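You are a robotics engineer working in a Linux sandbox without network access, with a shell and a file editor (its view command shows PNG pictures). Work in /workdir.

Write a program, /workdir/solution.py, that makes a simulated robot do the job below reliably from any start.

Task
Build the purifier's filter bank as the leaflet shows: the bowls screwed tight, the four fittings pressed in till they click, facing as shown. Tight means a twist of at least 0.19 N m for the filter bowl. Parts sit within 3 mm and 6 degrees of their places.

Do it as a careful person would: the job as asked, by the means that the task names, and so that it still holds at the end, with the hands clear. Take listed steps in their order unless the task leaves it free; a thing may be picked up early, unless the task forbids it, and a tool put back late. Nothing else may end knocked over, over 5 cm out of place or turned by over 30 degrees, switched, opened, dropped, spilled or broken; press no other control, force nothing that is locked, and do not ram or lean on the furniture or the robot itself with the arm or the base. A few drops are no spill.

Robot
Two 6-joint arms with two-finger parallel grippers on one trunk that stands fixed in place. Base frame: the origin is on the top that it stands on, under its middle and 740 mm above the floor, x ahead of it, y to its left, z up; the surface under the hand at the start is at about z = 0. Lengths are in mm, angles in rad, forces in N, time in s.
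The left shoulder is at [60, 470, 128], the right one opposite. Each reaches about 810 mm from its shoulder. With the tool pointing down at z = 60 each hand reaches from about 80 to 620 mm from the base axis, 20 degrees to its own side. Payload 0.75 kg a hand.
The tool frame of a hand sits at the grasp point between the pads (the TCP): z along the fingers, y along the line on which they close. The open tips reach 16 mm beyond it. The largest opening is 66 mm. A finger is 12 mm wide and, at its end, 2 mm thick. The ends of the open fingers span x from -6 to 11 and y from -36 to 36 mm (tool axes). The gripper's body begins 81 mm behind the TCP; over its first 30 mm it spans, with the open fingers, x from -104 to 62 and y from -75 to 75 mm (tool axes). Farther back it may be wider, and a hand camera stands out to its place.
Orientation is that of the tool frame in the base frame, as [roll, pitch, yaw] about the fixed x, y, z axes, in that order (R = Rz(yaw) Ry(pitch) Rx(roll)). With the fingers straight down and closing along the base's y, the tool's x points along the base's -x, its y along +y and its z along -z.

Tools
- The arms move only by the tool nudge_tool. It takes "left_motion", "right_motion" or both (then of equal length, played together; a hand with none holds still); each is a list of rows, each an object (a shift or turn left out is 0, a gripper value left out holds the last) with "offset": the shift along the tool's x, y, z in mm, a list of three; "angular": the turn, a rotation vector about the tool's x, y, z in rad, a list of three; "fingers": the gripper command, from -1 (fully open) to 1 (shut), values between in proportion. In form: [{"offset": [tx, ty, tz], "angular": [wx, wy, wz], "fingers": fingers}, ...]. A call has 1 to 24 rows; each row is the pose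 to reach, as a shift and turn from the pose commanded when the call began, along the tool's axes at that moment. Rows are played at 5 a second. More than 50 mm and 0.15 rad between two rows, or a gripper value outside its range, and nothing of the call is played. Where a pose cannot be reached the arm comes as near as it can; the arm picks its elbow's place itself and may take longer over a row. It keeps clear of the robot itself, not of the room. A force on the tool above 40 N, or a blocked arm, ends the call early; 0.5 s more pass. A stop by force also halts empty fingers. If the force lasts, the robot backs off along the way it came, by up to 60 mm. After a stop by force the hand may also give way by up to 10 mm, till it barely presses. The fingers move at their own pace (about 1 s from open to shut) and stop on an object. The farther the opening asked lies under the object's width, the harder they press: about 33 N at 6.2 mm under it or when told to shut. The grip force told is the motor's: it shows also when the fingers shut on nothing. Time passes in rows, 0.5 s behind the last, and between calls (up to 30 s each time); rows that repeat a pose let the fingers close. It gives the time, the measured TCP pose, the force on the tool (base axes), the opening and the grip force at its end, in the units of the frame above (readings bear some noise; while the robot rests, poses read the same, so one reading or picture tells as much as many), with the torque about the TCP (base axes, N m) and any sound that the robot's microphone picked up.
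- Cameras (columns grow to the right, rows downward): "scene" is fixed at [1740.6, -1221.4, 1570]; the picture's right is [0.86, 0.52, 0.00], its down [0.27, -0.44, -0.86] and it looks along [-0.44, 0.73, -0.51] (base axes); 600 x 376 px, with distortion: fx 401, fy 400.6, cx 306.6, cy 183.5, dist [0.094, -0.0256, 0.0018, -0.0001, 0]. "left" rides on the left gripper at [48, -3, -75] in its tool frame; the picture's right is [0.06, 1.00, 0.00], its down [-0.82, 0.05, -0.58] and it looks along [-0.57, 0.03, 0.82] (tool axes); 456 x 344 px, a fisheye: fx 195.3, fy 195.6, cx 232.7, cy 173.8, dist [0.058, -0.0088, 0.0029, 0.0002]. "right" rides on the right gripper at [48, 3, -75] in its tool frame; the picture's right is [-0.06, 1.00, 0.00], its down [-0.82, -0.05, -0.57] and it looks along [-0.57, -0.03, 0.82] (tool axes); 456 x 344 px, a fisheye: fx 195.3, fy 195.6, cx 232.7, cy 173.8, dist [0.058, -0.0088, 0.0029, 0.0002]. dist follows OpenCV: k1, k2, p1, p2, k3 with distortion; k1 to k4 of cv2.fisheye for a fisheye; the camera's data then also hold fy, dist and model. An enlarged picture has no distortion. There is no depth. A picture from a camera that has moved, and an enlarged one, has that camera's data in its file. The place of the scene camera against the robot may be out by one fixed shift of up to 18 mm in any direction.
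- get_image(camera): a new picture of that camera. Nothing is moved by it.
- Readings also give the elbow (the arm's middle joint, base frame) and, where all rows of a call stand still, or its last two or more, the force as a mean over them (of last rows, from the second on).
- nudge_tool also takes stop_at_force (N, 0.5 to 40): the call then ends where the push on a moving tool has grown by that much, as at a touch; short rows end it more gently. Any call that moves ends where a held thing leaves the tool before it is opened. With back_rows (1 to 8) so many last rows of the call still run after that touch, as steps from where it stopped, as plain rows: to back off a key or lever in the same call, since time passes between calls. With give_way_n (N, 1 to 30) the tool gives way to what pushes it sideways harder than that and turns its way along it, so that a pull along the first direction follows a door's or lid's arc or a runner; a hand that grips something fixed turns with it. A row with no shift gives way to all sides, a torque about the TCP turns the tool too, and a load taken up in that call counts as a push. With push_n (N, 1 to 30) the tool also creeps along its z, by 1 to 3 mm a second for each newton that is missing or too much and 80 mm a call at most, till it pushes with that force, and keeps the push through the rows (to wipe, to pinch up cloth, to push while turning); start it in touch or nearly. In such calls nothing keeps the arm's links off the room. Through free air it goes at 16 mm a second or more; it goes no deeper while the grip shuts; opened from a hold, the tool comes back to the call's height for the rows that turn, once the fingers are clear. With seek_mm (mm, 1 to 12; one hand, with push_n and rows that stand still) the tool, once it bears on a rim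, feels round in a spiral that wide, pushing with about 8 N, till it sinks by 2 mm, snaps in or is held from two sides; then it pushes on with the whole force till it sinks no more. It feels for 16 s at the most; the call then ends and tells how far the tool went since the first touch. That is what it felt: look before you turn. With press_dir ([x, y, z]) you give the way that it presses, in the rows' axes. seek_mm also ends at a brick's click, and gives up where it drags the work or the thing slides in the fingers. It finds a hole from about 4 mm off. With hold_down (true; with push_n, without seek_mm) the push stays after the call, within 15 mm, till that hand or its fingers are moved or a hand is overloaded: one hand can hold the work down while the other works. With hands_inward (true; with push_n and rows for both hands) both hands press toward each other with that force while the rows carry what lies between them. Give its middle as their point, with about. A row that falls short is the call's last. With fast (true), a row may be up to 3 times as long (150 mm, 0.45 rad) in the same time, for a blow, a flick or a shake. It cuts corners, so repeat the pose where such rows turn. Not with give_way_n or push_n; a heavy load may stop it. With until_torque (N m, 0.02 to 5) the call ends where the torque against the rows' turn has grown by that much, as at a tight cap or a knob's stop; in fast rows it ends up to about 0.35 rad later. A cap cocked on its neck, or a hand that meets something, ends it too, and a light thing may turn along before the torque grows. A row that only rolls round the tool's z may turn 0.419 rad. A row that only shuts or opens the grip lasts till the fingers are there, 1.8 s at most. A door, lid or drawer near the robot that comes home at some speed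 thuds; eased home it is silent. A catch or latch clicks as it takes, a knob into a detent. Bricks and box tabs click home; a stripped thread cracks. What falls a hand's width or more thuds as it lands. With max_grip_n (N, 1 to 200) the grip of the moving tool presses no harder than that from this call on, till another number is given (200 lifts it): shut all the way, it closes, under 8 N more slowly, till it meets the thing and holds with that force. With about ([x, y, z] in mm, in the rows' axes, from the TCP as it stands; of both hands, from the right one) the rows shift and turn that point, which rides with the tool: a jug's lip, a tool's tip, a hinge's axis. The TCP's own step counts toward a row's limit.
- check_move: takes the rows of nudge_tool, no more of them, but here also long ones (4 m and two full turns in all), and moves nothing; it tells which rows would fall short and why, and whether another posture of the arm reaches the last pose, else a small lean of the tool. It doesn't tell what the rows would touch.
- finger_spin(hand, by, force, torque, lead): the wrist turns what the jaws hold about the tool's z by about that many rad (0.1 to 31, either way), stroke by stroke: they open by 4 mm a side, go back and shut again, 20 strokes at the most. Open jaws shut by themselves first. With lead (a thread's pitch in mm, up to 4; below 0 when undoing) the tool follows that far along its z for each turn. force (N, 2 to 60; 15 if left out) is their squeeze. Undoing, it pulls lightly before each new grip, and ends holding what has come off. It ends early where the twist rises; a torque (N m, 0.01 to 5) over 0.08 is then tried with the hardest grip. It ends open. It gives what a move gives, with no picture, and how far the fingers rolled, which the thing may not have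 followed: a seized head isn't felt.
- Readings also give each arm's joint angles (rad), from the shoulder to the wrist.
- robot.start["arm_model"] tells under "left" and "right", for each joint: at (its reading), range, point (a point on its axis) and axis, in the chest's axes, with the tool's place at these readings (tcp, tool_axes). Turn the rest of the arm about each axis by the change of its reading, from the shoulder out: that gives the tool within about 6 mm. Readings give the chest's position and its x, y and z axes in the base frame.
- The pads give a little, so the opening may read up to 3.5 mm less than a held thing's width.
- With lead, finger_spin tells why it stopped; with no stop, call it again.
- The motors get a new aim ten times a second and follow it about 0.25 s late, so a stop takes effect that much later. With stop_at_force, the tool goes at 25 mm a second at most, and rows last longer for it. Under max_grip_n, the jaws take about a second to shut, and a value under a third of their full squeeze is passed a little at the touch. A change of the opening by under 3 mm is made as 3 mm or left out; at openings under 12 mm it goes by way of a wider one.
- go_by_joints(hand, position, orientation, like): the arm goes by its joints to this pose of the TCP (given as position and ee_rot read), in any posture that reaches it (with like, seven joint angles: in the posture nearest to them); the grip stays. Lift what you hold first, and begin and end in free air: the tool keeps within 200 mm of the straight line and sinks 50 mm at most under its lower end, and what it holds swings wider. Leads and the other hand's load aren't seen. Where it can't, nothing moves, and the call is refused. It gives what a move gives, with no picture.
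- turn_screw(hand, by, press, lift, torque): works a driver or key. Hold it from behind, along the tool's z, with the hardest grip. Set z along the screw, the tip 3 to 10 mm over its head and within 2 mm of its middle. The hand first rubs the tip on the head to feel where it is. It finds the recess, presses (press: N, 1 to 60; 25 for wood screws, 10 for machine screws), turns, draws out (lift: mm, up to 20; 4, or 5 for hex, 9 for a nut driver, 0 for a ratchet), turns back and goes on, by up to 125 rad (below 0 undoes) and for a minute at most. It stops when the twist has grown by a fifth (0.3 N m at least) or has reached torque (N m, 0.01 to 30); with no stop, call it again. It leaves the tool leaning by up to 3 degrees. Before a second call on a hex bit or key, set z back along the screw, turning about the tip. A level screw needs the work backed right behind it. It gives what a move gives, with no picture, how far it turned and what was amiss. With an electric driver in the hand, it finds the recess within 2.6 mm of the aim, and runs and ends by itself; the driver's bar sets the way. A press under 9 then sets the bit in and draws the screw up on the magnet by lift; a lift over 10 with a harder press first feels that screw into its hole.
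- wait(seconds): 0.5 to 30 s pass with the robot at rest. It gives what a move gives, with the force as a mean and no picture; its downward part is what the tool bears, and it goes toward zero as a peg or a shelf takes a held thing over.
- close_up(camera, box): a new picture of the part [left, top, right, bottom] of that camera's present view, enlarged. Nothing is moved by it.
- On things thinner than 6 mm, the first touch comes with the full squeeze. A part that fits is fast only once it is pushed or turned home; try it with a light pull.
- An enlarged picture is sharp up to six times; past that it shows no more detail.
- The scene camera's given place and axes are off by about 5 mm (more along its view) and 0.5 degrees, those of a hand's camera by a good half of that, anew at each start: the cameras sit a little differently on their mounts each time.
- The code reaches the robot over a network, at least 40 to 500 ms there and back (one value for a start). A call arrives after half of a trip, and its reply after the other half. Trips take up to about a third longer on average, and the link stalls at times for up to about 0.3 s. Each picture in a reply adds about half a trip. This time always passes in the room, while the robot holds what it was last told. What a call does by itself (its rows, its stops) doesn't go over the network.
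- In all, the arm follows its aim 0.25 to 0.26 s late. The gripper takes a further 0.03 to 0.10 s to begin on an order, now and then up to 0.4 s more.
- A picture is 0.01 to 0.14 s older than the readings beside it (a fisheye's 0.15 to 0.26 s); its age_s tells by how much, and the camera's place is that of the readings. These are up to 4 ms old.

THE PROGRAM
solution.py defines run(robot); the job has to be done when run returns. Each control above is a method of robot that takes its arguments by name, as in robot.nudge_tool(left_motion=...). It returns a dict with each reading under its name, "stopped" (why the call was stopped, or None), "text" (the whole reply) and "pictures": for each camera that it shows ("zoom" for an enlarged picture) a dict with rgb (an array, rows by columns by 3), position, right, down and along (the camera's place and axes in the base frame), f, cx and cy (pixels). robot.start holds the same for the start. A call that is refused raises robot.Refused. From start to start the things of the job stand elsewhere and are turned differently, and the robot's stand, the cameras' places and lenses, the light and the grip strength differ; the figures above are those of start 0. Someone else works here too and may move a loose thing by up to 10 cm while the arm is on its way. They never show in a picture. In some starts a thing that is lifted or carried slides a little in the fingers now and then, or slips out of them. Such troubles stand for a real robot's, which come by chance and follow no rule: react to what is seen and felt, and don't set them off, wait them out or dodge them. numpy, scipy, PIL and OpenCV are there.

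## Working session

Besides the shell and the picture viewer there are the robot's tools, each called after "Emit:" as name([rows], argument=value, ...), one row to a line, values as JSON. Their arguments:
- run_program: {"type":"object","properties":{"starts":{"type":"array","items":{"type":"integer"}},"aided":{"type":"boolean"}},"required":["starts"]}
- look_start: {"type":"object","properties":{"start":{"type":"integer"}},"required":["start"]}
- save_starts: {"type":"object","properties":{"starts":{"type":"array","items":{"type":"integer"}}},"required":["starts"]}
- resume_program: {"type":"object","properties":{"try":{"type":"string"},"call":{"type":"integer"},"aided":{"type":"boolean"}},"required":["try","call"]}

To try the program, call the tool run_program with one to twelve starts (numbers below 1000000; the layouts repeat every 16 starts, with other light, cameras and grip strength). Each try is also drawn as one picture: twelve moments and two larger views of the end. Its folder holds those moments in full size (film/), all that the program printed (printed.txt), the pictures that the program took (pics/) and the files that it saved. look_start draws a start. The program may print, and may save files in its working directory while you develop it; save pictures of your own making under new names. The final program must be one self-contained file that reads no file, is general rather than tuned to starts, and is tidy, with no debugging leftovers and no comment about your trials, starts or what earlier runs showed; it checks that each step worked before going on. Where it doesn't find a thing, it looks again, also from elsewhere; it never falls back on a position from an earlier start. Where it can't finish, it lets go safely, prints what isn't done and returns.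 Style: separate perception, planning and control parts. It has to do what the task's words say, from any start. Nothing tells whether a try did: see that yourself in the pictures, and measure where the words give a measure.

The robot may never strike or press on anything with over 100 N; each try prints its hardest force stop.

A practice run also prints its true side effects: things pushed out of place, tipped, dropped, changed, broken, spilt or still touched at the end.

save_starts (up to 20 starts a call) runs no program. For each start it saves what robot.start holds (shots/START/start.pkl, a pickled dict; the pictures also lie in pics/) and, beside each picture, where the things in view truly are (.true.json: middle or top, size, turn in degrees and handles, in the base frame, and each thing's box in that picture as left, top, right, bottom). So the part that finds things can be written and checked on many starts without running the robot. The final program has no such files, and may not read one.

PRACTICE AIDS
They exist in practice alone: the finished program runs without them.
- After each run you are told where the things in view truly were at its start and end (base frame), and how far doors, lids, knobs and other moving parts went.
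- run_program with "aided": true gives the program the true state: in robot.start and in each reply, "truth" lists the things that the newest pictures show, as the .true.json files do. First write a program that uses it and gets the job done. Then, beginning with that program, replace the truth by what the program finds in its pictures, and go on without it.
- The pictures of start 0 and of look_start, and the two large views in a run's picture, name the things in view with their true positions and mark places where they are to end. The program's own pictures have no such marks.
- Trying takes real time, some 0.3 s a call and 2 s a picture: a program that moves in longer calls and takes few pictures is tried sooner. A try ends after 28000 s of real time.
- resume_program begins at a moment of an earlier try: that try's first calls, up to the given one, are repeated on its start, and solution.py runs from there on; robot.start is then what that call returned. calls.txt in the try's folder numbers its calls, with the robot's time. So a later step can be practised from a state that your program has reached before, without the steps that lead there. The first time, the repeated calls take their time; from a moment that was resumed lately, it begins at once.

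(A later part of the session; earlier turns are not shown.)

```bash
cd /workdir && cat src/80_skills.py src/90_job.py
```

```text
# ======================================================================================
# Skills: handling
# ======================================================================================

NEAR = 30.0          # how far a hand stands back for its last look before a grasp


def close_in(arm, tool, short):
    """From where the fingers are just clear of a part, goes on till some way short of a grasp."""
    arm.settle(backed(tool, NEAR), backed(tool, NEAR).p, 2.0)
    arm.move(backed(tool, short), speed=70, rest=2)


def is_engaged(kind, z):
    """Whether a part whose foot is at some height over its seat may hold fast enough to lift the head."""
    return kind is not BOWL and z < kind.entries[-1] - 2


class Descent:
    """Takes a part down the upright over a seat. Heights and offsets are those of the part's foot."""

    STEP = 15.0
    FIRM = 6.0    # how much more force than made a part slide shows that it goes no farther

    def __init__(self, scout, arm, load, seat, pose):
        self.scout, self.arm, self.load, self.seat, self.kind = scout, arm, load, seat, load.part.kind
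        self.place = upright((*seat, 0), (scout.world.head.inverse() @ pose).yaw)
        self.frame, self.aside = scout.world.head @ self.place, np.zeros(3)

    def look(self):
        if self.arm.load:
            self.scout.check_load(self.arm)
        self.frame = self.scout.see_head(self.arm, self.seat) @ self.place

    def tool(self, z, aside=(0, 0, 0)):
        return self.frame @ Pose(np.add(Z * z, aside)) @ self.load.hold.inverse()

    @property
    def point(self):
        return self.arm.tool.at(self.load.hold.p)

    @property
    def foot(self):
        return self.frame.local(self.point)

    def line_up(self, entry):
        """Brings the foot close over the place at which it enters."""
        self.arm.move(self.tool(entry + HOVER - 3), speed=60, rest=2)
        self.look()
        for z in (7, 4, 3, 3):
            self.arm.move(self.tool(entry + z), speed=40)
            note('  hover', z, self.foot - Z * entry)  #dev
            if z < 7 and np.linalg.norm(self.foot[:2]) < 0.7:
                return

    def thread(self, entry):
        """Lowers the part till its foot has passed a height. Where it is held up, it feels round."""
        for attempt in range(5):
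            self.line_up(entry)
            self.arm.move(self.tool(entry - 7), speed=25, free=False)
            for radius in (1.2, 2.2, 3.2, None):
                note('  TRY', self.kind.name, attempt, radius, self.foot - Z * entry, 'F', self.arm.reading('wrist_force'))  #dev
                if self.foot[2] < entry - 2.8:
                    return
                if radius:
                    ring = [*circle(np.zeros(3), Z, radius, 8), np.zeros(3)]
                    self.arm.press([self.tool(entry - 4, aside) for aside in ring], self.point, 2.0)
            self.arm.move(self.tool(entry + HOVER, self.foot * [1, 1, 0]), speed=50, free=False)
        raise Trouble(f"the {self.kind.name} does not go onto its seat")

    def lower(self, z):
        self.arm.move(self.tool(z), speed=50, free=False)
        note('  low', z, self.foot, 'F', self.arm.reading('wrist_force'))  #dev

    def shove(self, goal, force, step=STEP):
        """Presses one step on toward a height. Tells whether the part stuck, and the force by which it lags."""
        start = self.foot[2]
        end = max(start - step, min(goal, start) - 2)
        with suppress(Stopped):
            self.arm.press([self.tool(z, self.aside) for z in np.linspace(start, end, 4)[1:]], self.point, force)
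        foot = self.foot
        note('  push', round(force, 1), foot, 'lag', round(foot[2] - end, 1), 'aside', self.aside[:2], 'F', self.arm.reading('wrist_force'), self.arm.opening, self.arm.link.sounds)  #dev
        self.aside = np.clip(self.aside - 0.5 * foot * [1, 1, 0], -4, 4)
        return start - foot[2] < 1.2, self.arm.hardness(self.point) * (foot[2] - end)

    def slide(self, goal, force, most):
        """Takes a tight part down to a height, or till it sticks under the most force that it may get."""
        lag = np.inf
        while self.foot[2] > goal + 1:
            stuck, lag = self.shove(goal, force, self.STEP if lag < 3 else self.STEP / 2)
            if stuck and force > most - 1:
                return
            force = np.clip(force + max(lag, 3 if stuck else -3), 0, most)

    def push(self, goal, most):
        """Takes the foot down to a height, pressing the harder the more it lags, till it clicks or
        stands up to a firm press. Tells whether it got there."""
        force, enough = 0.0, self.FIRM
        self.arm.link.sounds = ""
        while self.foot[2] > goal - 8:
            stuck, lag = self.shove(goal, force)
            if self.kind.clicks and self.arm.link.sounds:
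                return True
            there = self.foot[2] < goal + 2 and not self.kind.clicks
            if stuck and force > (min(enough, most) if there else most) - 1:
                return there
            enough = enough if stuck else force + self.FIRM
            force = np.clip(force + max(lag, self.FIRM if stuck else -self.FIRM), 0, most)
        return False


class Screwing:
    """Screws a bowl down stroke by stroke. The hand presses on it all the while, which keeps the
    loose head from turning along till the bowl is well tight. Twists are in N m."""

    PRESS = 9.0
    FREE_RUN = 800 * DEG   # how far a bowl surely turns before it meets its seat
    RISING, TIGHT = 0.17, 0.38
    PAD_MOMENT = 0.33      # the most that the pads bear across the bowl, which a leaning wrist feels too

    def __init__(self, scout, part, arm, grasp, first, last):
        self.scout, self.part, self.arm, self.grasp, self.first, self.last = scout, part, arm, grasp, first, last
        self.head, self.yaw = scout.world.head, first
        self.doubt = self.PAD_MOMENT * np.tan(lean_of(grasp.tool))

    @property
    def height(self):
        return max(THREAD_START - PITCH * self.part.turned / (2 * np.pi), BOWL.home)

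    def tool(self, yaw, sink=0.0):
        return self.head @ upright((*self.part.seat, self.height - sink), yaw) @ self.grasp.tool

    def swing(self, yaw, sink=0.0):
        """The poses by which the hand goes round to a yaw."""
        yaws, self.yaw = np.linspace(self.yaw, yaw, int(abs(yaw - self.yaw) / 0.13) + 2)[1:], yaw
        return [self.tool(step, sink) for step in yaws]

    def take_hold(self):
        arm = self.arm
        arm.follow([arm.model.readings(tool) for tool in self.swing(self.first)], rest=2)
        self.head = self.scout.see_head(arm, self.part.seat)
        arm.settle(self.tool(self.first), self.tool(self.first).p, 1.0)
        arm.grip(0)
        if not arm.grips(self.grasp.width):
            raise Trouble("the filter bowl is not between the fingers")

    def stroke(self):
        """Turns on for one stroke, by small steps near the seat. Tells whether the bowl is tight,
        as shown by the twist or by the head, which begins to turn along."""
        arm, part, head_yaws = self.arm, self.part, []
        log = []  #dev
        while self.yaw > self.last + 0.01:
            free = 0.0 if arm.twist > self.RISING + self.doubt else self.FREE_RUN - part.turned
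            step = min(np.clip(free, 5 * DEG, 37 * DEG), self.yaw - self.last)
            part.turned += step
            arm.press(self.swing(self.yaw - step, 1.0), arm.tool.p, self.PRESS)
            log.append(round(arm.twist, 2))  #dev
            if not arm.grips(self.grasp.width):
                raise Trouble("the filter bowl has slipped from the fingers")
            twist = arm.twist
            head_yaws = head_yaws + [self.scout.see_head(arm, part.seat).yaw] if twist > self.RISING else []
            if twist > self.TIGHT + self.doubt or head_yaws and wrap(head_yaws[0] - head_yaws[-1]) > 2.5 * DEG:
                note('  tight', round(part.turned / DEG), log, np.array(head_yaws) / DEG)  #dev
                return True
        note('  turned', round(part.turned / DEG), log, arm.opening, 'head', self.scout.world.head.p[:2], round(self.scout.world.head.yaw / DEG, 1))  #dev
        return False

    def run(self):
        """Tells whether the bowl got tight."""
        arm, part, tight = self.arm, self.part, False
        self.scout.go(arm, backed(self.tool(self.first)), FULL_OPENING)
        self.head = self.scout.see_head(arm, part.seat)
        arm.move(backed(self.tool(self.first), NEAR), speed=70)
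        close_in(arm, self.tool(self.first), 0)
        while not tight and part.turned < 2 * self.FREE_RUN:
            self.take_hold()
            tight = self.stroke()
            part.pose = upright((*part.seat, self.height))
            arm.relax()
            arm.grip(FULL_OPENING)
        arm.move(backed(arm.tool), speed=80, rest=2, free=False)
        return tight


class Fitter:
    """Picks parts up, puts them in place, tightens bowls and slides the head."""

    def __init__(self, scout):
        self.scout, self.world, self.planner = scout, scout.world, scout.planner

    def carry(self, move):
        """Takes a part to its target. One that is on its target's seat already is only set right there."""
        arm, source = move.arm, self.planner.stand_of(move.part)
        self.take(move, source)
        if source.seat and source.seat == move.target.seat and is_engaged(move.part.kind, move.pose.p[2]):
            stand, pose = self.planner.landing(arm, [move.target]) or (move.target, move.target.poses[0])
            descent = Descent(self.scout, arm, arm.load, stand.seat, pose)
            descent.look()
            self.leave_on_seat(descent, stand)
        else:
            arm.move(arm.tool.shifted(Z * source.rise), speed=60, rest=2, free=False)
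            self.scout.check_load(arm)
            self.deliver(arm, move.target)

    def take(self, move, stand):
        arm, part, grasp = move.arm, move.part, move.grasp
        self.world.set(part, move.pose, part.seat)

        def tool():
            return self.world.pose_of(part) @ grasp.tool

        self.scout.go(arm, backed(tool()), opened(grasp.width, stand))
        self.scout.watch(arm, part)
        arm.move(backed(tool(), NEAR), speed=70, rest=2)
        self.scout.watch(arm, part)
        close_in(arm, tool(), 3)
        arm.settle(tool(), tool().p, 1.2)
        note('  at grasp', tool().twist_to(arm.tool)[:3])  #dev
        arm.grip(0)
        note('  gripped', arm.opening, arm.reading('finger_force'), tool().twist_to(arm.tool)[:3])  #dev
        if not arm.grips(grasp.width):
            arm.grip(opened(grasp.width, stand))
            raise Trouble(f"the {part.kind.name} is not between the fingers")
        hold = arm.tool.inverse() @ self.world.pose_of(part)
        middle = hold.at(grasp.tool.p)
        squared = turn_vector(turn_between(hold.R @ grasp.tool.R[:, 1], Y))
        arm.load = Load(part, hold.turned_about(middle, squared).shifted(-middle * Y), grasp.width)
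        self.world.lose(part, arm.tool.p)

    def deliver(self, arm, target):
        """Puts an arm's load on a target, or on a station if it is held so that it cannot get there."""
        part = arm.load.part
        landing = self.planner.landing(arm, [target]) or self.planner.landing(arm, self.planner.stations(part))
        if not landing:
            self.lay_down(arm)
            raise Trouble(f"the {part.kind.name} was held askew")
        stand, pose = landing
        self.scout.go(arm, pose.shifted(Z * stand.rise) @ arm.load.hold.inverse())
        if stand.seat:
            descent = Descent(self.scout, arm, arm.load, stand.seat, pose)
            descent.look()
            if part.kind is SEAL:
                descent.line_up(TUBE_TOP)
            for entry in part.kind.entries if part.kind is not SEAL else ():
                descent.thread(entry)
            self.leave_on_seat(descent, stand)
        else:
            self.scout.check_load(arm)
            arm.move(*[pose.shifted(Z * z) @ arm.load.hold.inverse() for z in (20, 6)], speed=50)
            arm.move(pose.shifted(-2 * Z) @ arm.load.hold.inverse(), speed=25, free=False)
            self.let_go(arm, stand, pose)
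            self.scout.confirm(arm, part)

    def leave_on_seat(self, descent, stand):
        """Takes a part down as far as it goes in the hand, lets go, and checks where it is."""
        arm, kind, part, home = descent.arm, descent.kind, descent.load.part, False
        if kind is SEAL:
            descent.slide(PERCH - 1.5, 0.0, 10.0)
        elif kind is BOWL or kind.clicks and not stand.final:
            descent.lower(LOOSE - 1)
        elif kind.clicks:
            descent.lower(descent.foot[2])
            home = part.clicked = part.clicked or descent.push(kind.home, kind.push)
        else:
            home = descent.push(kind.home, kind.push) and arm.grips(descent.load.width) and stand.final
        self.let_go(arm, stand, self.world.head @ descent.place.shifted(Z * (kind.home if home else descent.foot[2])))
        if home:
            self.scout.examine(arm, part)
            part.accept(2.5)
        else:
            self.scout.confirm(arm, part)

    def push_down(self, move):
        """Takes a seal down its tube, by its rim or with the fingertips on it."""
        arm, part, kind, width = move.arm, move.part, move.part.kind, move.grasp.width
        descent, z = Descent(self.scout, arm, Load(part, move.grasp.tool.inverse(), width), part.seat, move.pose), part.pose.p[2]
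        by_rim = move.grasp in SEAL_SLIDES
        self.scout.go(arm, descent.tool(TUBE_TOP + HOVER + 4), width + 8 * by_rim)
        descent.look()
        descent.line_up(z + 7 * by_rim)
        if by_rim:
            self.grip_squarely(descent, z)
            descent.slide(kind.home + 3.5, 6.0, 26.0)
        else:
            descent.push(kind.home, kind.push)
        part.pose = descent.place.shifted(Z * max(descent.foot[2], kind.home))
        arm.relax()
        arm.grip(width + 2.5)
        arm.move(*clear_of(kind, arm.tool), speed=80, rest=2, free=False)
        self.scout.confirm(arm, part)
        part.accept(1.3)

    def grip_squarely(self, descent, z):
        """Grips a seal on its tube. One that is wedged askew is set level by a turn about the jaws'
        line, to or from a pose that leans more."""
        arm, load, tool = descent.arm, descent.load, descent.tool(z)
        middle, jaws = descent.frame.at(Z * z + SEAL.middle), tool.R[:, 1]
        slant = turn_vector(turn_between(Z, self.world.pose_of(load.part).axis)) @ jaws
        slant *= abs(slant) > 6 * DEG
        first, second = (tool.turned_about(middle, jaws * min(way * slant, 0)) for way in (1, -1))
        arm.move(first, speed=30)
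        arm.settle(first, middle, 0.9)
        arm.grip(0)
        note('  gripped', arm.opening, descent.foot - Z * z, 'slant', round(slant / DEG))  #dev
        if slant:
            arm.move(second, speed=40, free=False)
            load.hold = second.inverse() @ descent.frame @ Pose(Z * z)

    def let_go(self, arm, stand, pose):
        load = arm.load
        arm.relax()
        arm.grip(opened(load.width, stand))
        arm.load = None
        self.world.set(load.part, pose, stand.seat)
        arm.move(*clear_of(load.part.kind, arm.tool), speed=80, rest=2, free=False)

    def lay_down(self, arm):
        """Lowers a load just as it is held onto free table in front of the head, and lets go."""
        load = arm.load
        pose = arm.tool @ load.hold
        skin = pose.at(load.part.kind.shape.skin)
        step = self.world.head.at((125, arm.sign * 70, 0)) - [*skin.mean(0)[:2], skin[:, 2].min()]
        tool = within_reach(arm, arm.tool.shifted(step))
        points, _ = hand_points(round(arm.opening))
        tool = tool.shifted(Z * max(0.0, 2 - tool.at(points)[:, 2].min()))
        self.scout.go(arm, tool.shifted(Z * 45))
        arm.move(tool, speed=40, free=False)
        self.let_go(arm, Stand([]), tool @ load.hold)
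        self.world.lose(load.part, tool.p)

    def tighten(self, part):
        stroke = self.planner.stroke(part)
        if not stroke:
            raise Cramped("neither hand can turn the filter bowl")
        note('stroke', stroke[0].side, round(lean_of(stroke[1].tool) / DEG), round((stroke[2] - stroke[3]) / DEG))  #dev
        if not Screwing(self.scout, part, *stroke).run():
            part.turned = 0.0
            self.scout.confirm(stroke[0], part)
            raise Trouble("the filter bowl turns without getting tight")
        self.scout.examine(stroke[0], part)
        part.accept(5.0 if part.turned > Screwing.FREE_RUN else 2.5)

    # -- shifting the head ---------------------------------------------------------------

    def slide_head(self, goal):
        """Slides the head to a pose, with the fingers of both hands astride it."""
        forks = dict(zip(self.scout.arms, self.planner.forks(goal) or ()))
        if not forks:
            raise Hopeless("the hands have no room to slide the filter head")
        note('forks', [(fork.width, fork.tool.p.round(), round(lean_of(fork.tool) / DEG)) for fork in forks.values()])  #dev
        for arm, fork in forks.items():
            self.scout.transfer(arm, backed(self.world.head @ fork.tool), fork.width)
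        for arm, fork in forks.items():
            tool = self.scout.see_head(arm, (0, arm.sign * 80)) @ fork.tool
            arm.move(backed(tool, 30), speed=70)
            arm.settle(backed(tool, 30), tool.p, 1.5)
            arm.move(tool, speed=50)
        ends = {arm: goal @ fork.tool for arm, fork in forks.items()}
        slack = {arm: goal.R[:, 0] * np.clip((end.p - arm.tool.p) @ goal.R[:, 0], -6, 6) for arm, end in ends.items()}
        move_together({arm: end.shifted(slack[arm]) for arm, end in ends.items()}, 40)
        self.world.head = goal
        move_together(ends, 40)
        move_together({arm: backed(end) for arm, end in ends.items()}, 70)
        self.scout.see_head(self.scout.arms[0], (0, 80))

    # -- getting out of trouble ----------------------------------------------------------

    def back_out(self, arm):
        """Takes a hand clear of what it is at, noting a load that has slipped out."""
        load = arm.load
        if load and not arm.grips(load.width):
            self.world.lose(load.part, arm.tool.p)
            arm.load = load = None
        if load:
            kind, pose = load.part.kind, arm.tool @ load.hold
            foot = self.world.head.local(pose.p)
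            seat = next((seat for seat in SOCKETS + PORTS if np.linalg.norm(foot[:2] - seat) < 7), None)
            clear = max(kind.entries) + HOVER if np.all(np.abs(foot[:2]) < (70, 150)) else 40
            if seat and is_engaged(kind, foot[2]):
                self.let_go(arm, Stand([], seat=seat), pose)
            elif foot[2] < clear:
                arm.move(arm.tool.shifted(Z * (clear - foot[2])), speed=50, free=False)
        elif self.planner.room().hand_clearance(arm.tool, arm.opening) < 10 or arm.tool.p[2] < 60:
            if arm.reading("finger_force") > 5:
                arm.grip(arm.opening + 12)
            arm.move(backed(arm.tool), speed=60, free=False)
# ======================================================================================
# The job
# ======================================================================================

# Once the bowls are on, the hand that reaches these fittings on their tray no longer reaches their
# ports. So they wait loosely in their ports, turned aside, till it is their turn to be fitted.
SET_READY = [(INLET, PORTS[0]), (GAUGE, PORTS[1])]
TURNED_ASIDE = 16 * DEG
ATTEMPTS = 9


class Job:
    """Works through the leaflet's steps, and takes up again what goes wrong."""

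    def __init__(self, robot):
        link = Link(robot)
        self.world, self.arms = World(), [Arm(link, "left"), Arm(link, "right")]
        self.scout = Scout(self.world, self.arms)
        self.fitter, self.planner = Fitter(self.scout), self.scout.planner
        self.home = self.working_place = None

    def prepare(self):
        self.scout.calibrate()
        self.scout.survey()
        self.home = self.world.head
        self.persist("finding the parts", self.find_parts)
        self.working_place = self.planner.working_place()

    def build(self):
        self.work_through(SET_READY, final=False)
        self.work_through(STEPS)
        self.persist("checking the fittings", self.inspect)
        self.work_through(STEPS)

    def work_through(self, steps, final=True):
        for kind, seat in steps:
            if not self.world.is_done(kind, seat):
                note('=== STEP', kind.name, seat[1], final)  #dev
                self.planner.least_room = LEAST_ROOM
                self.keep_head_at(self.working_place, 20, 6 * DEG)
                self.persist(f"fitting the {kind.name}", self.advance, kind, seat, final)

    def inspect(self):
        """Looks at how the fittings face, in case a hand has brushed one."""
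        note('=== STEP', 'inspect')  #dev
        for part in self.world.parts:
            if part.kind.facing is not None and self.scout.look_round(self.arms[int(part.seat[1] < 0)], part):
                part.accept(2.5)
        return True

    def persist(self, what, action, *arguments, attempts=ATTEMPTS):
        """Repeats an action till it tells that there is no more to do."""
        for _ in range(attempts):
            try:
                if action(*arguments):
                    return
            except Trouble as trouble:
                print(f"While {what}: {trouble}.")
                self.recover(trouble)
        raise Hopeless(f"{what} does not work out")

    def recover(self, trouble):
        for arm in self.arms:
            with suppress(Trouble):
                self.fitter.back_out(arm)
        if isinstance(trouble, HeadLost):
            self.scout.refind_head()
        if isinstance(trouble, Cramped):
            self.planner.least_room = TIGHT_ROOM
            self.keep_head_at(self.working_place, 6, 2 * DEG)

    def find_parts(self):
        held = [arm.load.part for arm in self.arms if arm.load]
        for part in self.world.parts:
            if not part.pose and part not in held:
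                self.scout.hunt(part)
        return True

    def keep_head_at(self, goal, shift, yaw):
        """Slides the head toward or away from the robot, and turns it, if it is too far from a pose."""
        def slide():
            head = self.world.head
            if abs(head.p[0] - goal.p[0]) < shift and abs(wrap(head.yaw - goal.yaw)) < yaw:
                return True
            note('slide from', head.p, round(head.yaw / DEG, 1), 'to', goal.p, round(goal.yaw / DEG, 1))  #dev
            self.fitter.slide_head(upright((goal.p[0], head.p[1], 0), goal.yaw))
            return False

        with suppress(Hopeless):
            self.persist("sliding the head", slide, attempts=3)

    def advance(self, kind, seat, final):
        """Does the next thing that brings a part of some kind onto a seat."""
        there, yaw = self.world.part_on(seat, kind), None if final else kind.facing + TURNED_ASIDE
        if there and (there.done if final else abs(wrap(there.pose.yaw - yaw)) < 7 * DEG):
            return True
        self.find_parts()
        target = self.planner.stand_on(kind, seat, final, yaw)
        holder = next((arm for arm in self.arms if arm.load), None)
        if holder:
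            self.fitter.deliver(holder, target)
        elif there and kind is BOWL and (there.turned or there.pose.p[2] < THREAD_START + 3 and there.pose.axis[2] > np.cos(4.5 * DEG)):
            self.fitter.tighten(there)
        elif there and kind is SEAL:
            move = self.planner.pushing(there)
            if not move.arm:
                raise Cramped("neither hand can push the seal down")
            note('PUSH', round(move.cost, 1), move.arm.side, 'hd/lean', [round(a / DEG) for t in [move.pose @ move.grasp.tool] for a in (bearing(t.axis), np.arccos(-t.axis[2]))])  #dev
            self.fitter.push_down(move)
        else:
            parts = [there] if there else [part for part in self.world.parts if part.kind is kind and not part.done]
            move = min((self.planner.route(part, target) for part in parts), key=lambda move: move.cost)
            if not move.arm:
                raise Cramped(f"there is no way to get the {kind.name} to its seat")
            note('MOVE', round(move.cost, 1), move.arm.side, move.pose.p.round(), '->', move.target.seat, 'hd/lean', [round(a / DEG) for t in [move.pose @ move.grasp.tool] for a in (bearing(t.axis), np.arccos(-t.axis[2]))])  #dev
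            self.fitter.carry(move)
        return False

    def tidy_up(self):
        """Puts down what is still held, puts the head back where it stood, and takes the hands clear."""
        for arm in self.arms:
            if arm.load:
                with suppress(Trouble):
                    self.fitter.lay_down(arm)
        note('=== STEP', 'tidy')  #dev
        if self.home:
            self.keep_head_at(self.home, 22, 12 * DEG)
        for arm in self.arms:
            with suppress(Trouble):
                self.scout.park(arm)

    def report(self):
        missing = [f"{kind.name} ({'port' if kind.clicks else 'socket'} {(PORTS if kind.clicks else SOCKETS).index(seat) + 1})"
                   for kind, seat in STEPS if not self.world.is_done(kind, seat)]
        print("Not done: " + ", ".join(missing) + "." if missing else "The filter bank is built.")


def run(robot):
    job = Job(robot)
    try:
        job.prepare()
        job.build()
    except (Trouble, Hopeless) as trouble:
        print(f"Giving up: {trouble}.")
    job.tidy_up()
    job.report()
```

```bash
cd /workdir && cat src/00_head.py src/24_things.py src/50_control.py
```

```text
"""Builds the purifier's filter bank with two soft, roughly calibrated arms.

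The file has five parts: geometry, models of the things, perception, control and
planning, followed by the job itself. Lengths are in mm, angles in rad.
"""
from contextlib import suppress
from copy import copy
from dataclasses import dataclass, field
from functools import cached_property, lru_cache
from itertools import product, takewhile

import cv2
import numpy as np
from scipy.ndimage import gaussian_filter1d, maximum_filter
from scipy.optimize import least_squares
from scipy.spatial import ConvexHull
from scipy.spatial.transform import Rotation

cv2.setNumThreads(1)
# --------------------------------------------------------------------------------------
# The head, the leaflet and the parts
# --------------------------------------------------------------------------------------

# The head's frame has its origin on the table, x toward the ports and y from IN to OUT.
SOCKETS = [(-17.0, y) for y in (-82.0, 0.0, 82.0)]
PORTS = [(46.1, y) for y in (-123.0, -41.0, 41.0, 123.0)]
DECK, COLLAR_TOP, PEG_TOP, PORT_TOP = 24.0, 40.0, 47.0, 38.2
CARTRIDGE_TOP, TUBE_TOP, CAP_TOP = 113.3, 121.0, 127.0
WALL_X, WALL_TOP = -66.5, 47.0
TRAY_TOP, TRAY_RIM, HOLDER_FLOOR = 4.0, 13.0, 6.0
LOOSE = 31.0   # the height of the foot of a fitting or bowl that stands loosely on its seat
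PERCH = 117.5  # that of a seal that has just been set onto its tube
THREAD_START, PITCH = 32.5, 3.0


def head_shape():
    shape = Shape(spots=[(x, y, DECK) for x in (20, 55) for y in (-82, 0, 82)])
    shape.line((62.5, -135, DECK), (62.5, 135, DECK))
    shape.block((-66, 66), (-150, 150), (0, DECK)).block((WALL_X - 2, WALL_X + 2), (-150, 150), (0, WALL_TOP))
    for xy in SOCKETS:
        shape.rim(COLLAR_TOP, 32.8, xy).rim(COLLAR_TOP, 27.55, xy).pillar(DECK, COLLAR_TOP, 32.8, xy)
        shape.rim(PEG_TOP, 3.75, xy).wall(38, 44, 5.54, xy).solid(DECK, PEG_TOP - 1.5, 5.5, xy)
    for xy in PORTS:
        shape.rim(PORT_TOP, 4.87, xy).rim(PORT_TOP, 10.35, xy).solid(DECK, PORT_TOP, 10.35, xy)
    return shape


def leaflet_shape():
    """A board that leans back from its front edge, which is the frame's y axis, over a flat base."""
    board = np.array([[0, -210, 1], [0, 210, 1], [-133, 210, 269], [-133, -210, 269]], float)
    back = np.array([[-193, -210, 1], [-193, 210, 1]], float)
    shape = Shape(blocks=[np.vstack([board, back])], spots=list(0.93 * board + 0.07 * board.mean(0)), spacing=14.0)
    for a, b in zip([*board, *back], [*np.roll(board, 1, axis=0), *board[:2]]):
        shape.line(a, b)
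    return shape


def sleeve(height, radius, bore, chamfer):
    """A hollow cylinder whose bore is chamfered at both ends."""
    shape = Shape().wall(1, height - 1, radius).solid(chamfer + 0.3, height - chamfer - 0.3, radius - 0.1)
    return shape.rim(0.5, radius).rim(height - 0.5, radius).rim(chamfer, bore).rim(height - chamfer, bore)


def bowl_shape():
    shape = Shape().rim(0, 25.6).wall(1, 15, 25.6).rim(15, 29).rim(19, 29).wall(72, 107, 26.1)
    shape.grain = [point for z in (27, 40, 53, 66) for point in circle(Z * z, Z, 22, 7)]
    shape.spots = [point for z in (33, 70, 102) for point in circle(Z * z, Z, 20, 6)]
    return shape.rim(108, 26.1).rim(112, 22.2).solid(1, 107, 25.4).solid(15.3, 18.7, 28.8).pillar(0, 111, 26)


def stem():
    return Shape(spacing=3.0).drum((0, 0, 1), (0, 0, 12), 4.4)


def elbow_shape():
    """An elbow whose branch points along x."""
    shape = stem().drum((0, 0, 12.7), (0, 0, 36), 8.0).rim(38, 6.0).drum((21.4, 0, 29), (23.1, 0, 29), 6.05)
    root, end = np.array([[4.0, 0, 29], [20.5, 0, 29]])
    shape.rims += [(end, X, 7.5), (end + 2.6 * X, X, 2.9)]
    shape.walls.append((root, end, 7.5))
    shape.solids.append((root, end - 0.3 * X, 7.4))
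    return shape


def gauge_shape():
    """A gauge whose dial faces along x."""
    shape = stem().drum((-6.7, 0, 42), (8.3, 0, 42), 19.0).solid(12, 24, 6.4)
    shape.rims.append((np.array([-8.8, 0, 42]), X, 17.05))
    return shape


@dataclass(eq=False)
class Kind:
    """A kind of thing. A part's frame has its origin at the middle of its foot, z up."""

    name: str
    shape: Shape
    colour: str
    height: float = 0.0
    radius: float = 100.0
    grasps: list = ()
    entries: tuple = ()      # the heights at which its foot passes onto or into something
    home: float = 0.0        # the height of its foot in its seat
    push: float = 0.0        # the most force in N with which it is pressed home
    facing: float = None     # the yaw that it has in its seat, unless it is round
    clicks: bool = False
    reversible: bool = False

    @property
    def middle(self):
        return Z * self.height / 2

    def alike(self, pose):
        """The poses that cannot be told from this one."""
        ends = [pose]
        if self.reversible and pose.axis[2] < 0.7:
            ends.append(pose @ Pose(2 * self.middle, turn(X * np.pi)))
        yaws = np.arange(-180, 180, 10) * DEG if self.facing is None else [0.0]
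        return [end @ upright((0, 0, 0), yaw) for end in ends for yaw in yaws]

    def faces_right(self, pose, tolerance=25 * DEG):
        return self.facing is None or abs(wrap(pose.yaw - self.facing)) < tolerance

    def lying(self, level):
        """The poses in which it can lie along x on a level surface, its middle over the origin."""
        rolls = [0.0] if self.facing is None else [self.facing, self.facing + np.pi]
        return [Pose((-self.height / 2, 0, level + self.radius), turn(Y * np.pi / 2) @ turn(Z * roll))
                for roll in rolls if self.height > 2 * self.radius]


STEEP, SLANTED = (5, 15, 25, 33, 40), (5, 15, 25, 35, 45, 55)


def long_grasps(height, width, top, lying_pad):
    """Grasps near the top of a long part, and across its middle for when it lies."""
    return (grasps((0, 0, top), width, [0], SLANTED + (-25, -45), 4.0)
            + grasps((0, 0, 0.45 * height), width, [0], (-90, 90, -105, 105), lying_pad, cost=-3.0))


def cartridge(name, colour):
    return Kind(f"{name} cartridge", sleeve(79, 19, 9.75, 1.55), colour, 79, 19, long_grasps(79, 38, 64, 2.0),
                (TUBE_TOP,), 34.3, 25.0, reversible=True)


def fitting(name, shape, colour, height, radius, ways, facing):
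    return Kind(name, shape, colour, height, radius, ways, (PORT_TOP,), 26.0, 34.0, facing, clicks=True)


# To slide the head, the open fingers straddle its back wall, or its outer bowls once these are tight.
WALL_FORKS = [grasp for y, skew in product((-138, -122, -108, 108, 122, 138), (0, -15, 15))
              for grasp in grasps((WALL_X, y, 40), 15, [skew - 90 * np.sign(y)], (-25, -10, 5, 15, 25, 35), 8.0,
                                  cost=abs(skew) / 30)]
BOWL_FORKS = [grasp for (x, y), skew in product(SOCKETS[::2], (0, 15, 30))
              for grasp in grasps((x, y, 120), 63, [(skew - 90) * np.sign(y)], (5, 15, 25, 35, 45), 6.0, cost=skew / 30)]
ELBOW_GRASPS = (grasps((1, 0, 29), 16, (0, 180), (-40, -25, -10) + SLANTED, 6.0, 16.5)
                + grasps((7.5, 0, 29), 31, (-90, 90), (-45, 15, 45), 9.0, 16.5, 2.0))
GAUGE_GRASPS = (grasps((0, 0, 45), 17, (-90, 90), (-40, -25, -10) + SLANTED, 6.0)
                + grasps((0, 0, 42), 38, (0, 180), (-45, -10) + SLANTED[:-1], 9.0, cost=0.3)
                + rim_grasps((0, 0, 42), 38, (90, 100, 110, 120), (15, 25, 35, 45, 50), 9.5, 0.6))
STOPPER_GRASPS = grasps((0, 0, 24), 18, [0], SLANTED + (40, 50, -15, -40, -45, -50), 8.0, 16.5)
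# A seal is carried by its wall. It is tight on its tube: it is slid down by its rim, which
# keeps it square, and pressed home with the fingertips.
SEAL_GRASPS = [grasp for y, lean in product((-12.1, 12.1), STEEP)
               for grasp in grasps((0.11 * lean, y, 7), 7.8, [0], [lean], above=4.3)]
SEAL_SLIDES, SEAL_PRESSES = corner_grasps((-4.5, 0, -1.5), 32), corner_grasps((0.8, 0, 9.3), 23)

HEAD = Kind("filter head", head_shape(), "white")
LEAFLET = Kind("leaflet", leaflet_shape(), "white")
HOLDER, PEG = Shape().drum((0, 0, -2), (0, 0, 12.3), 9.0), Shape().solid(0, 22, 5.5)
TUBE = Kind("core tube", sleeve(96, 8.9, 5.85, 0.8), "grey", 96, 9, long_grasps(96, 18, 80, 9.0),
            (PEG_TOP,), 25.0, 15.0, reversible=True)
SEAL = Kind("rubber seal", sleeve(9.3, 16, 9.6, 1.35), "red", 9.3, 16, SEAL_GRASPS,
            (TUBE_TOP,), 25.0, 34.0, reversible=True)
SEDIMENT, CARBON, MINERAL = cartridge("sediment", "white"), cartridge("carbon", "black"), cartridge("mineral", "blue")
CAP = Kind("end cap", Shape().drum((0, 0, 0.3), (0, 0, 12.75), 17).rim(14, 15.8), "green", 14, 17,
           grasps((0, 0, 9), 34, [0], STEEP, above=3.5), (TUBE_TOP,), CARTRIDGE_TOP, 25.0)
BOWL = Kind("filter bowl", bowl_shape(), "clear", 112, 26, long_grasps(112, 53, 96, 2.0),
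            (CAP_TOP, CARTRIDGE_TOP, COLLAR_TOP), 25.0)
INLET = fitting("blue inlet elbow", elbow_shape(), "blue", 38, 8, ELBOW_GRASPS, -np.pi / 2)
OUTLET = fitting("yellow outlet elbow", elbow_shape(), "yellow", 38, 8, ELBOW_GRASPS, np.pi / 2)
GAUGE = fitting("pressure gauge", gauge_shape(), "black", 61, 8.5, GAUGE_GRASPS, 0.0)
STOPPER = fitting("red stopper", stem().drum((0, 0, 12), (0, 0, 28.7), 9.0).rim(30, 7.8), "red", 30, 9,
                  STOPPER_GRASPS, None)

TRAYS = [(TUBE, SEAL, INLET, OUTLET, GAUGE, STOPPER), (SEDIMENT, CARBON, MINERAL, CAP, BOWL)]   # left, right
# The leaflet's steps. Within a step the seat that is farthest from the parts' tray comes first.
STEPS = ([(TUBE, xy) for xy in SOCKETS] + [(SEAL, xy) for xy in SOCKETS]
         + list(zip((MINERAL, CARBON, SEDIMENT), SOCKETS[::-1]))
         + [(CAP, xy) for xy in SOCKETS[::-1]] + [(BOWL, xy) for xy in SOCKETS[::-1]]
         + [(INLET, PORTS[0]), (OUTLET, PORTS[3]), (GAUGE, PORTS[1]), (STOPPER, PORTS[2])])


@dataclass(eq=False)
class Part:
    """One part. Its pose is in the base frame while it is loose, in the head's while it is on
    a seat, and None while it is held or not found; then it is likely to be near some point. It is
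    done once it was felt and seen to be home."""

    kind: Kind
    pose: Pose = None
    seat: tuple = None
    done: bool = False
    near: np.ndarray = None
    clicked: bool = False    # a fitting was heard to click home
    turned: float = 0.0      # how far a bowl has been screwed down

    def accept(self, tolerance):
        """Counts it as done if it faces the right way and is no more than so far over its home."""
        self.done = self.pose.p[2] < self.kind.home + tolerance and self.kind.faces_right(self.pose, 4 * DEG)
        if self.done:
            self.pose = upright((*self.seat, self.kind.home), self.pose.yaw)


@dataclass
class Load:
    """A held part, its pose in the tool's frame, and its width between the jaws."""

    part: Part
    hold: Pose
    width: float


class World:
    """Where everything is believed to be."""

    def __init__(self):
        self.head, self.leaflet = None, None
        self.parts = [Part(kind) for kind, _ in STEPS]
        self.holders = []     # the pegs and holders on the trays
        self.clearings = []   # the middles of the trays

    def pose_of(self, part):
        return self.head @ part.pose if part.seat else part.pose

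    def set(self, part, pose, seat=None):
        part.pose, part.seat = self.head.inverse() @ pose if seat else pose, seat

    @staticmethod
    def lose(part, near):
        part.pose, part.seat, part.done, part.near, part.turned = None, None, False, near, 0.0

    def part_on(self, seat, kind):
        return next((part for part in self.parts if part.seat == seat and part.kind is kind), None)

    def is_done(self, kind, seat):
        return any(part.done for part in self.parts if part.seat == seat and part.kind is kind)

    def body_of(self, part):
        return Body(part.kind.shape, self.pose_of(part))

    def part_bodies(self, but=None):
        return [self.body_of(part) for part in self.parts if part.pose and part is not but] + self.holders

    def fixtures(self):
        return [Body(kind.shape, pose) for kind, pose in ((HEAD, self.head), (LEAFLET, self.leaflet)) if pose]

    def bodies(self, but=None):
        return self.fixtures() + self.part_bodies(but)

    def with_head_at(self, pose):
        moved = copy(self)
        moved.head = pose
        return moved
# ======================================================================================
# Control
# ======================================================================================


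class Trouble(Exception):
    """A step did not work out."""


class Stopped(Trouble):
    """A move was cut short."""


class HeadLost(Trouble):
    """The head has to be searched for."""


class Cramped(Trouble):
    """No arm gets at something with the head where it is."""


class Hopeless(Exception):
    """The job cannot go on."""


class Link:
    """The calls to the robot, its latest readings and the sounds that it has heard."""

    ROWS_A_CALL = 24

    def __init__(self, robot):
        self.robot, self.readings, self.sounds = robot, robot.start, ""

    def call(self, name, **arguments):
        try:
            reply = getattr(self.robot, name)(**arguments)
        except self.robot.Refused as refusal:
            raise Trouble(f"the robot refused {name}: {refusal}") from None
        if "left_position" in reply:
            self.readings = reply
        self.sounds += str(reply.get("heard", ""))
        return reply

    def nudge(self, motions, opening=None, **options):
        """Sends, for one arm or for both, a list of commanded poses as rows."""
        fingers = {} if opening is None else {"fingers": float(np.clip(1 - 2 * opening / FULL_OPENING, -1, 1))}
        for first in range(0, max(map(len, motions.values())), self.ROWS_A_CALL):
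            batches = {arm: poses[first:first + self.ROWS_A_CALL] for arm, poses in motions.items()}
            rows = {f"{arm.side}_motion": [{"offset": step.p.tolist(), "angular": turn_vector(step.R).tolist(), **fingers}
                                           for step in (arm.commanded.inverse() @ pose for pose in batch)]
                    for arm, batch in batches.items()}
            stopped = self.call("nudge_tool", **rows, **options)["stopped"]
            for arm, batch in batches.items():
                arm.commanded = arm.kinematics.forward(arm.q - arm.sag) if stopped else batch[-1]
                arm.in_step = arm.in_step and not stopped
            if stopped:
                raise Stopped(stopped)


class Arm:
    """Moves one hand along true poses.

    A soft joint rests off its aim by a sag that wanders slowly, and trails it by a friction
    band in the way that it moves. Both are added to the aims, and the sag is learnt anew after
    each move through free air."""

    SAG = np.array([0.0, 0.022, 0.007, 0.0, 0.001, 0.0])
    BAND = np.array([0.002, 0.019, 0.005, 0.0015, 0.003, 0.002])
    STIFFNESS = np.array([200.0, 185.0, 315.0, 95.0, 150.0, 20.0])
    ROW_MM, ROW_RAD, ROW_TIME = 48.0, 0.145, 0.2
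    FAST = 190.0
    BLOCKED = 12.0   # the upward force in N that friction alone does not account for
    WIDE_BOX = (112, 4, 352, 204)

    def __init__(self, link, side):
        self.link, self.side, self.sign = link, side, 1 if side == "left" else -1
        start = link.robot.start
        self.kinematics = Kinematics(np.add(start["chest position"], start["arm_model"][side]["point"][1]))
        self.model = ArmModel(self.kinematics, self.read_pose().inverse() @ camera_pose(start["pictures"][side]))
        self.sag = self.SAG.copy()
        self.commanded, self.in_step = self.read_pose(), False
        self.load, self.cast = None, np.zeros(3)

    # -- readings ------------------------------------------------------------------------

    def reading(self, name):
        return self.link.readings[f"{self.side}_{name}"]

    def read_pose(self):
        return Pose(self.reading("position"), Rotation.from_euler("xyz", self.reading("ee_rot")).as_matrix())

    @property
    def q(self):
        return self.kinematics.inverse(self.read_pose())

    @property
    def tool(self):
        return self.model.tool(self.q)

    @property
    def opening(self):
        return self.reading("grip_width")

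    @property
    def twist(self):
        """The torque in N m that resists a clockwise turn about the upright, from the wrist's roll."""
        axis = self.read_pose().axis
        return float(np.dot(self.reading("ft_torque"), axis) / axis[2])

    def grips(self, width):
        return width - 4.5 < self.opening < width + 2

    def box_round(self, points, border):
        """The part of this hand's picture that takes in some points and some pixels round them."""
        lens = self.link.robot.start["pictures"][self.side]
        size = np.array(lens["rgb"].shape[1::-1])
        pixels = np.clip(lens_pixels(lens, self.tool @ self.model.mount, points), 0, size)
        low, high = pixels.min(0) - border, pixels.max(0) + border
        grow = np.maximum(76 - (high - low), 0) / 2
        return np.r_[np.maximum(low - grow, 0), np.minimum(high + grow, size)]

    def look(self, points=None, border=12):
        """A close view of some points from this hand's camera, or else a wide one."""
        box = self.WIDE_BOX if points is None else self.box_round(points, border)
        picture = self.link.call("close_up", camera=self.side, box=[int(round(b)) for b in box])["pictures"]["zoom"]
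        q = self.model.readings_of(picture)
        view = View(picture, self.model.tool(q) @ self.model.mount, self.cast)
        view.q, view.tool = q, self.model.tool(q)
        for piece in finger_pieces(self.opening, 1.5):
            view.cover(view.tool.at(piece), view.clear)
        return view

    # -- moves ---------------------------------------------------------------------------

    def travel(self, tool):
        """Goes to a pose by the joints, which also makes the commanded pose known."""
        commanded = self.kinematics.forward(self.model.readings(tool) - self.sag)
        reply = self.link.call("go_by_joints", hand=self.side, position=commanded.p.tolist(),
                               orientation=Rotation.from_matrix(commanded.R).as_euler("xyz").tolist())
        self.commanded, self.in_step = commanded, not reply["stopped"]
        if reply["stopped"]:
            self.commanded = self.kinematics.forward(self.q - self.sag)
            raise Stopped(reply["stopped"])

    def aims(self, path):
        """The joints' aims that make them go through some readings."""
        aims, anchor, way = [], self.q, np.zeros(6)
        for q in path:
            moving = np.abs(q - anchor) > 0.0012
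            way = np.where(moving, np.sign(q - anchor), way)
            anchor = np.where(moving, q, anchor)
            aims.append(q - self.sag + way * self.BAND)
        return aims

    def play(self, aims, opening=None, **options):
        """Sends joint aims, in rows that are short enough."""
        poses, last = [], self.commanded
        for aim in aims:
            pose = self.kinematics.forward(aim)
            twist = last.twist_to(pose)
            count = int(max(np.linalg.norm(twist[:3]) / self.ROW_MM, np.linalg.norm(twist[3:]) / self.ROW_RAD)) + 1
            poses += [last.twisted(twist * (i + 1) / count) for i in range(count)]
            last = pose
        self.link.nudge({self: poses}, opening, **options)

    def follow(self, path, rest=1, opening=None, free=True, **options):
        """Goes through joint readings, one a row. A free move is one that is not meant to touch."""
        aims = self.aims(path)
        self.play(aims + aims[-1:] * rest, opening, **options)
        if free and self.reading("wrist_force")[2] > self.BLOCKED:
            raise Stopped(f"the {self.side} hand has met something")
        if free:
            miss = self.q - path[-1]
            self.sag = self.SAG + np.clip(self.sag + 0.6 * miss - self.SAG, -0.012, 0.012)
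            self.in_step = self.in_step and np.abs(miss).max() < 0.035

    def line(self, start, end, speed):
        """The readings, one a row, along a straight line."""
        twist = start.twist_to(end)
        count = int(np.ceil(twist_length(twist) / (self.ROW_TIME * speed) - 0.01))
        return [self.model.readings(start.twisted(twist * (i + 1) / count)) for i in range(count)]

    def arc(self, start, end):
        """The readings, one a row, of a move in which all joints turn evenly."""
        a, b = self.model.readings(start), self.model.readings(end)
        tools = [self.kinematics.forward(q) for q in np.linspace(a, b, 7)]
        longest = max(twist_length(first.twist_to(second)) for first, second in zip(tools, tools[1:]))
        return list(np.linspace(a, b, int(6 * longest / (self.ROW_TIME * self.FAST)) + 2)[1:])

    def move(self, *poses, speed=150.0, **options):
        """Takes the tool along straight lines through these poses."""
        path = [q for a, b in zip((self.tool, *poses), poses) for q in self.line(a, b, speed)]
        self.follow(path or [self.model.readings(poses[-1])], **options)

    def settle(self, tool, point, tolerance, tries=3):
        """Corrects the hand till a point that it carries lies near enough to where this pose puts it."""
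        for _ in range(tries):
            if np.linalg.norm(self.tool.at(tool.local(point)) - point) < tolerance:
                return
            self.move(tool)

    def give(self, point, force):
        """How far the joints give when a point of the hand presses down with a force."""
        return self.kinematics.jacobian(self.q, point)[2] * -force / 1000 / self.STIFFNESS

    def hardness(self, point):
        """The force in N with which a point of the hand presses for each mm that it is held up."""
        return float(-1 / (self.kinematics.jacobian(self.q, point)[2] @ self.give(point, 1.0)))

    def press(self, tools, point, force):
        """Goes through poses, one a row, while a point of the hand presses down with a force."""
        aims = np.array(self.aims([self.model.readings(tool) for tool in tools])) + self.give(point, force)
        self.play([*aims, aims[-1]])

    def relax(self):
        """Takes the strain off the arm, so that it does not spring when it lets go."""
        self.move(self.tool, free=False)

    def grip(self, opening):
        self.link.nudge({self: [self.commanded] * 2}, opening)


def move_together(ends, speed):
    """Takes both hands along straight lines to their ends in the same time."""
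    starts = {arm: arm.tool for arm in ends}
    twists = {arm: starts[arm].twist_to(end) for arm, end in ends.items()}
    count = int(max(map(twist_length, twists.values())) / (Arm.ROW_TIME * speed)) + 1
    shares = [*np.linspace(0, 1, count + 1)[1:], 1.0]
    paths = {arm: [arm.model.readings(starts[arm].twisted(twists[arm] * share)) for share in shares] for arm in ends}
    next(iter(ends)).link.nudge({arm: [arm.kinematics.forward(aim) for aim in arm.aims(paths[arm])] for arm in ends})
```

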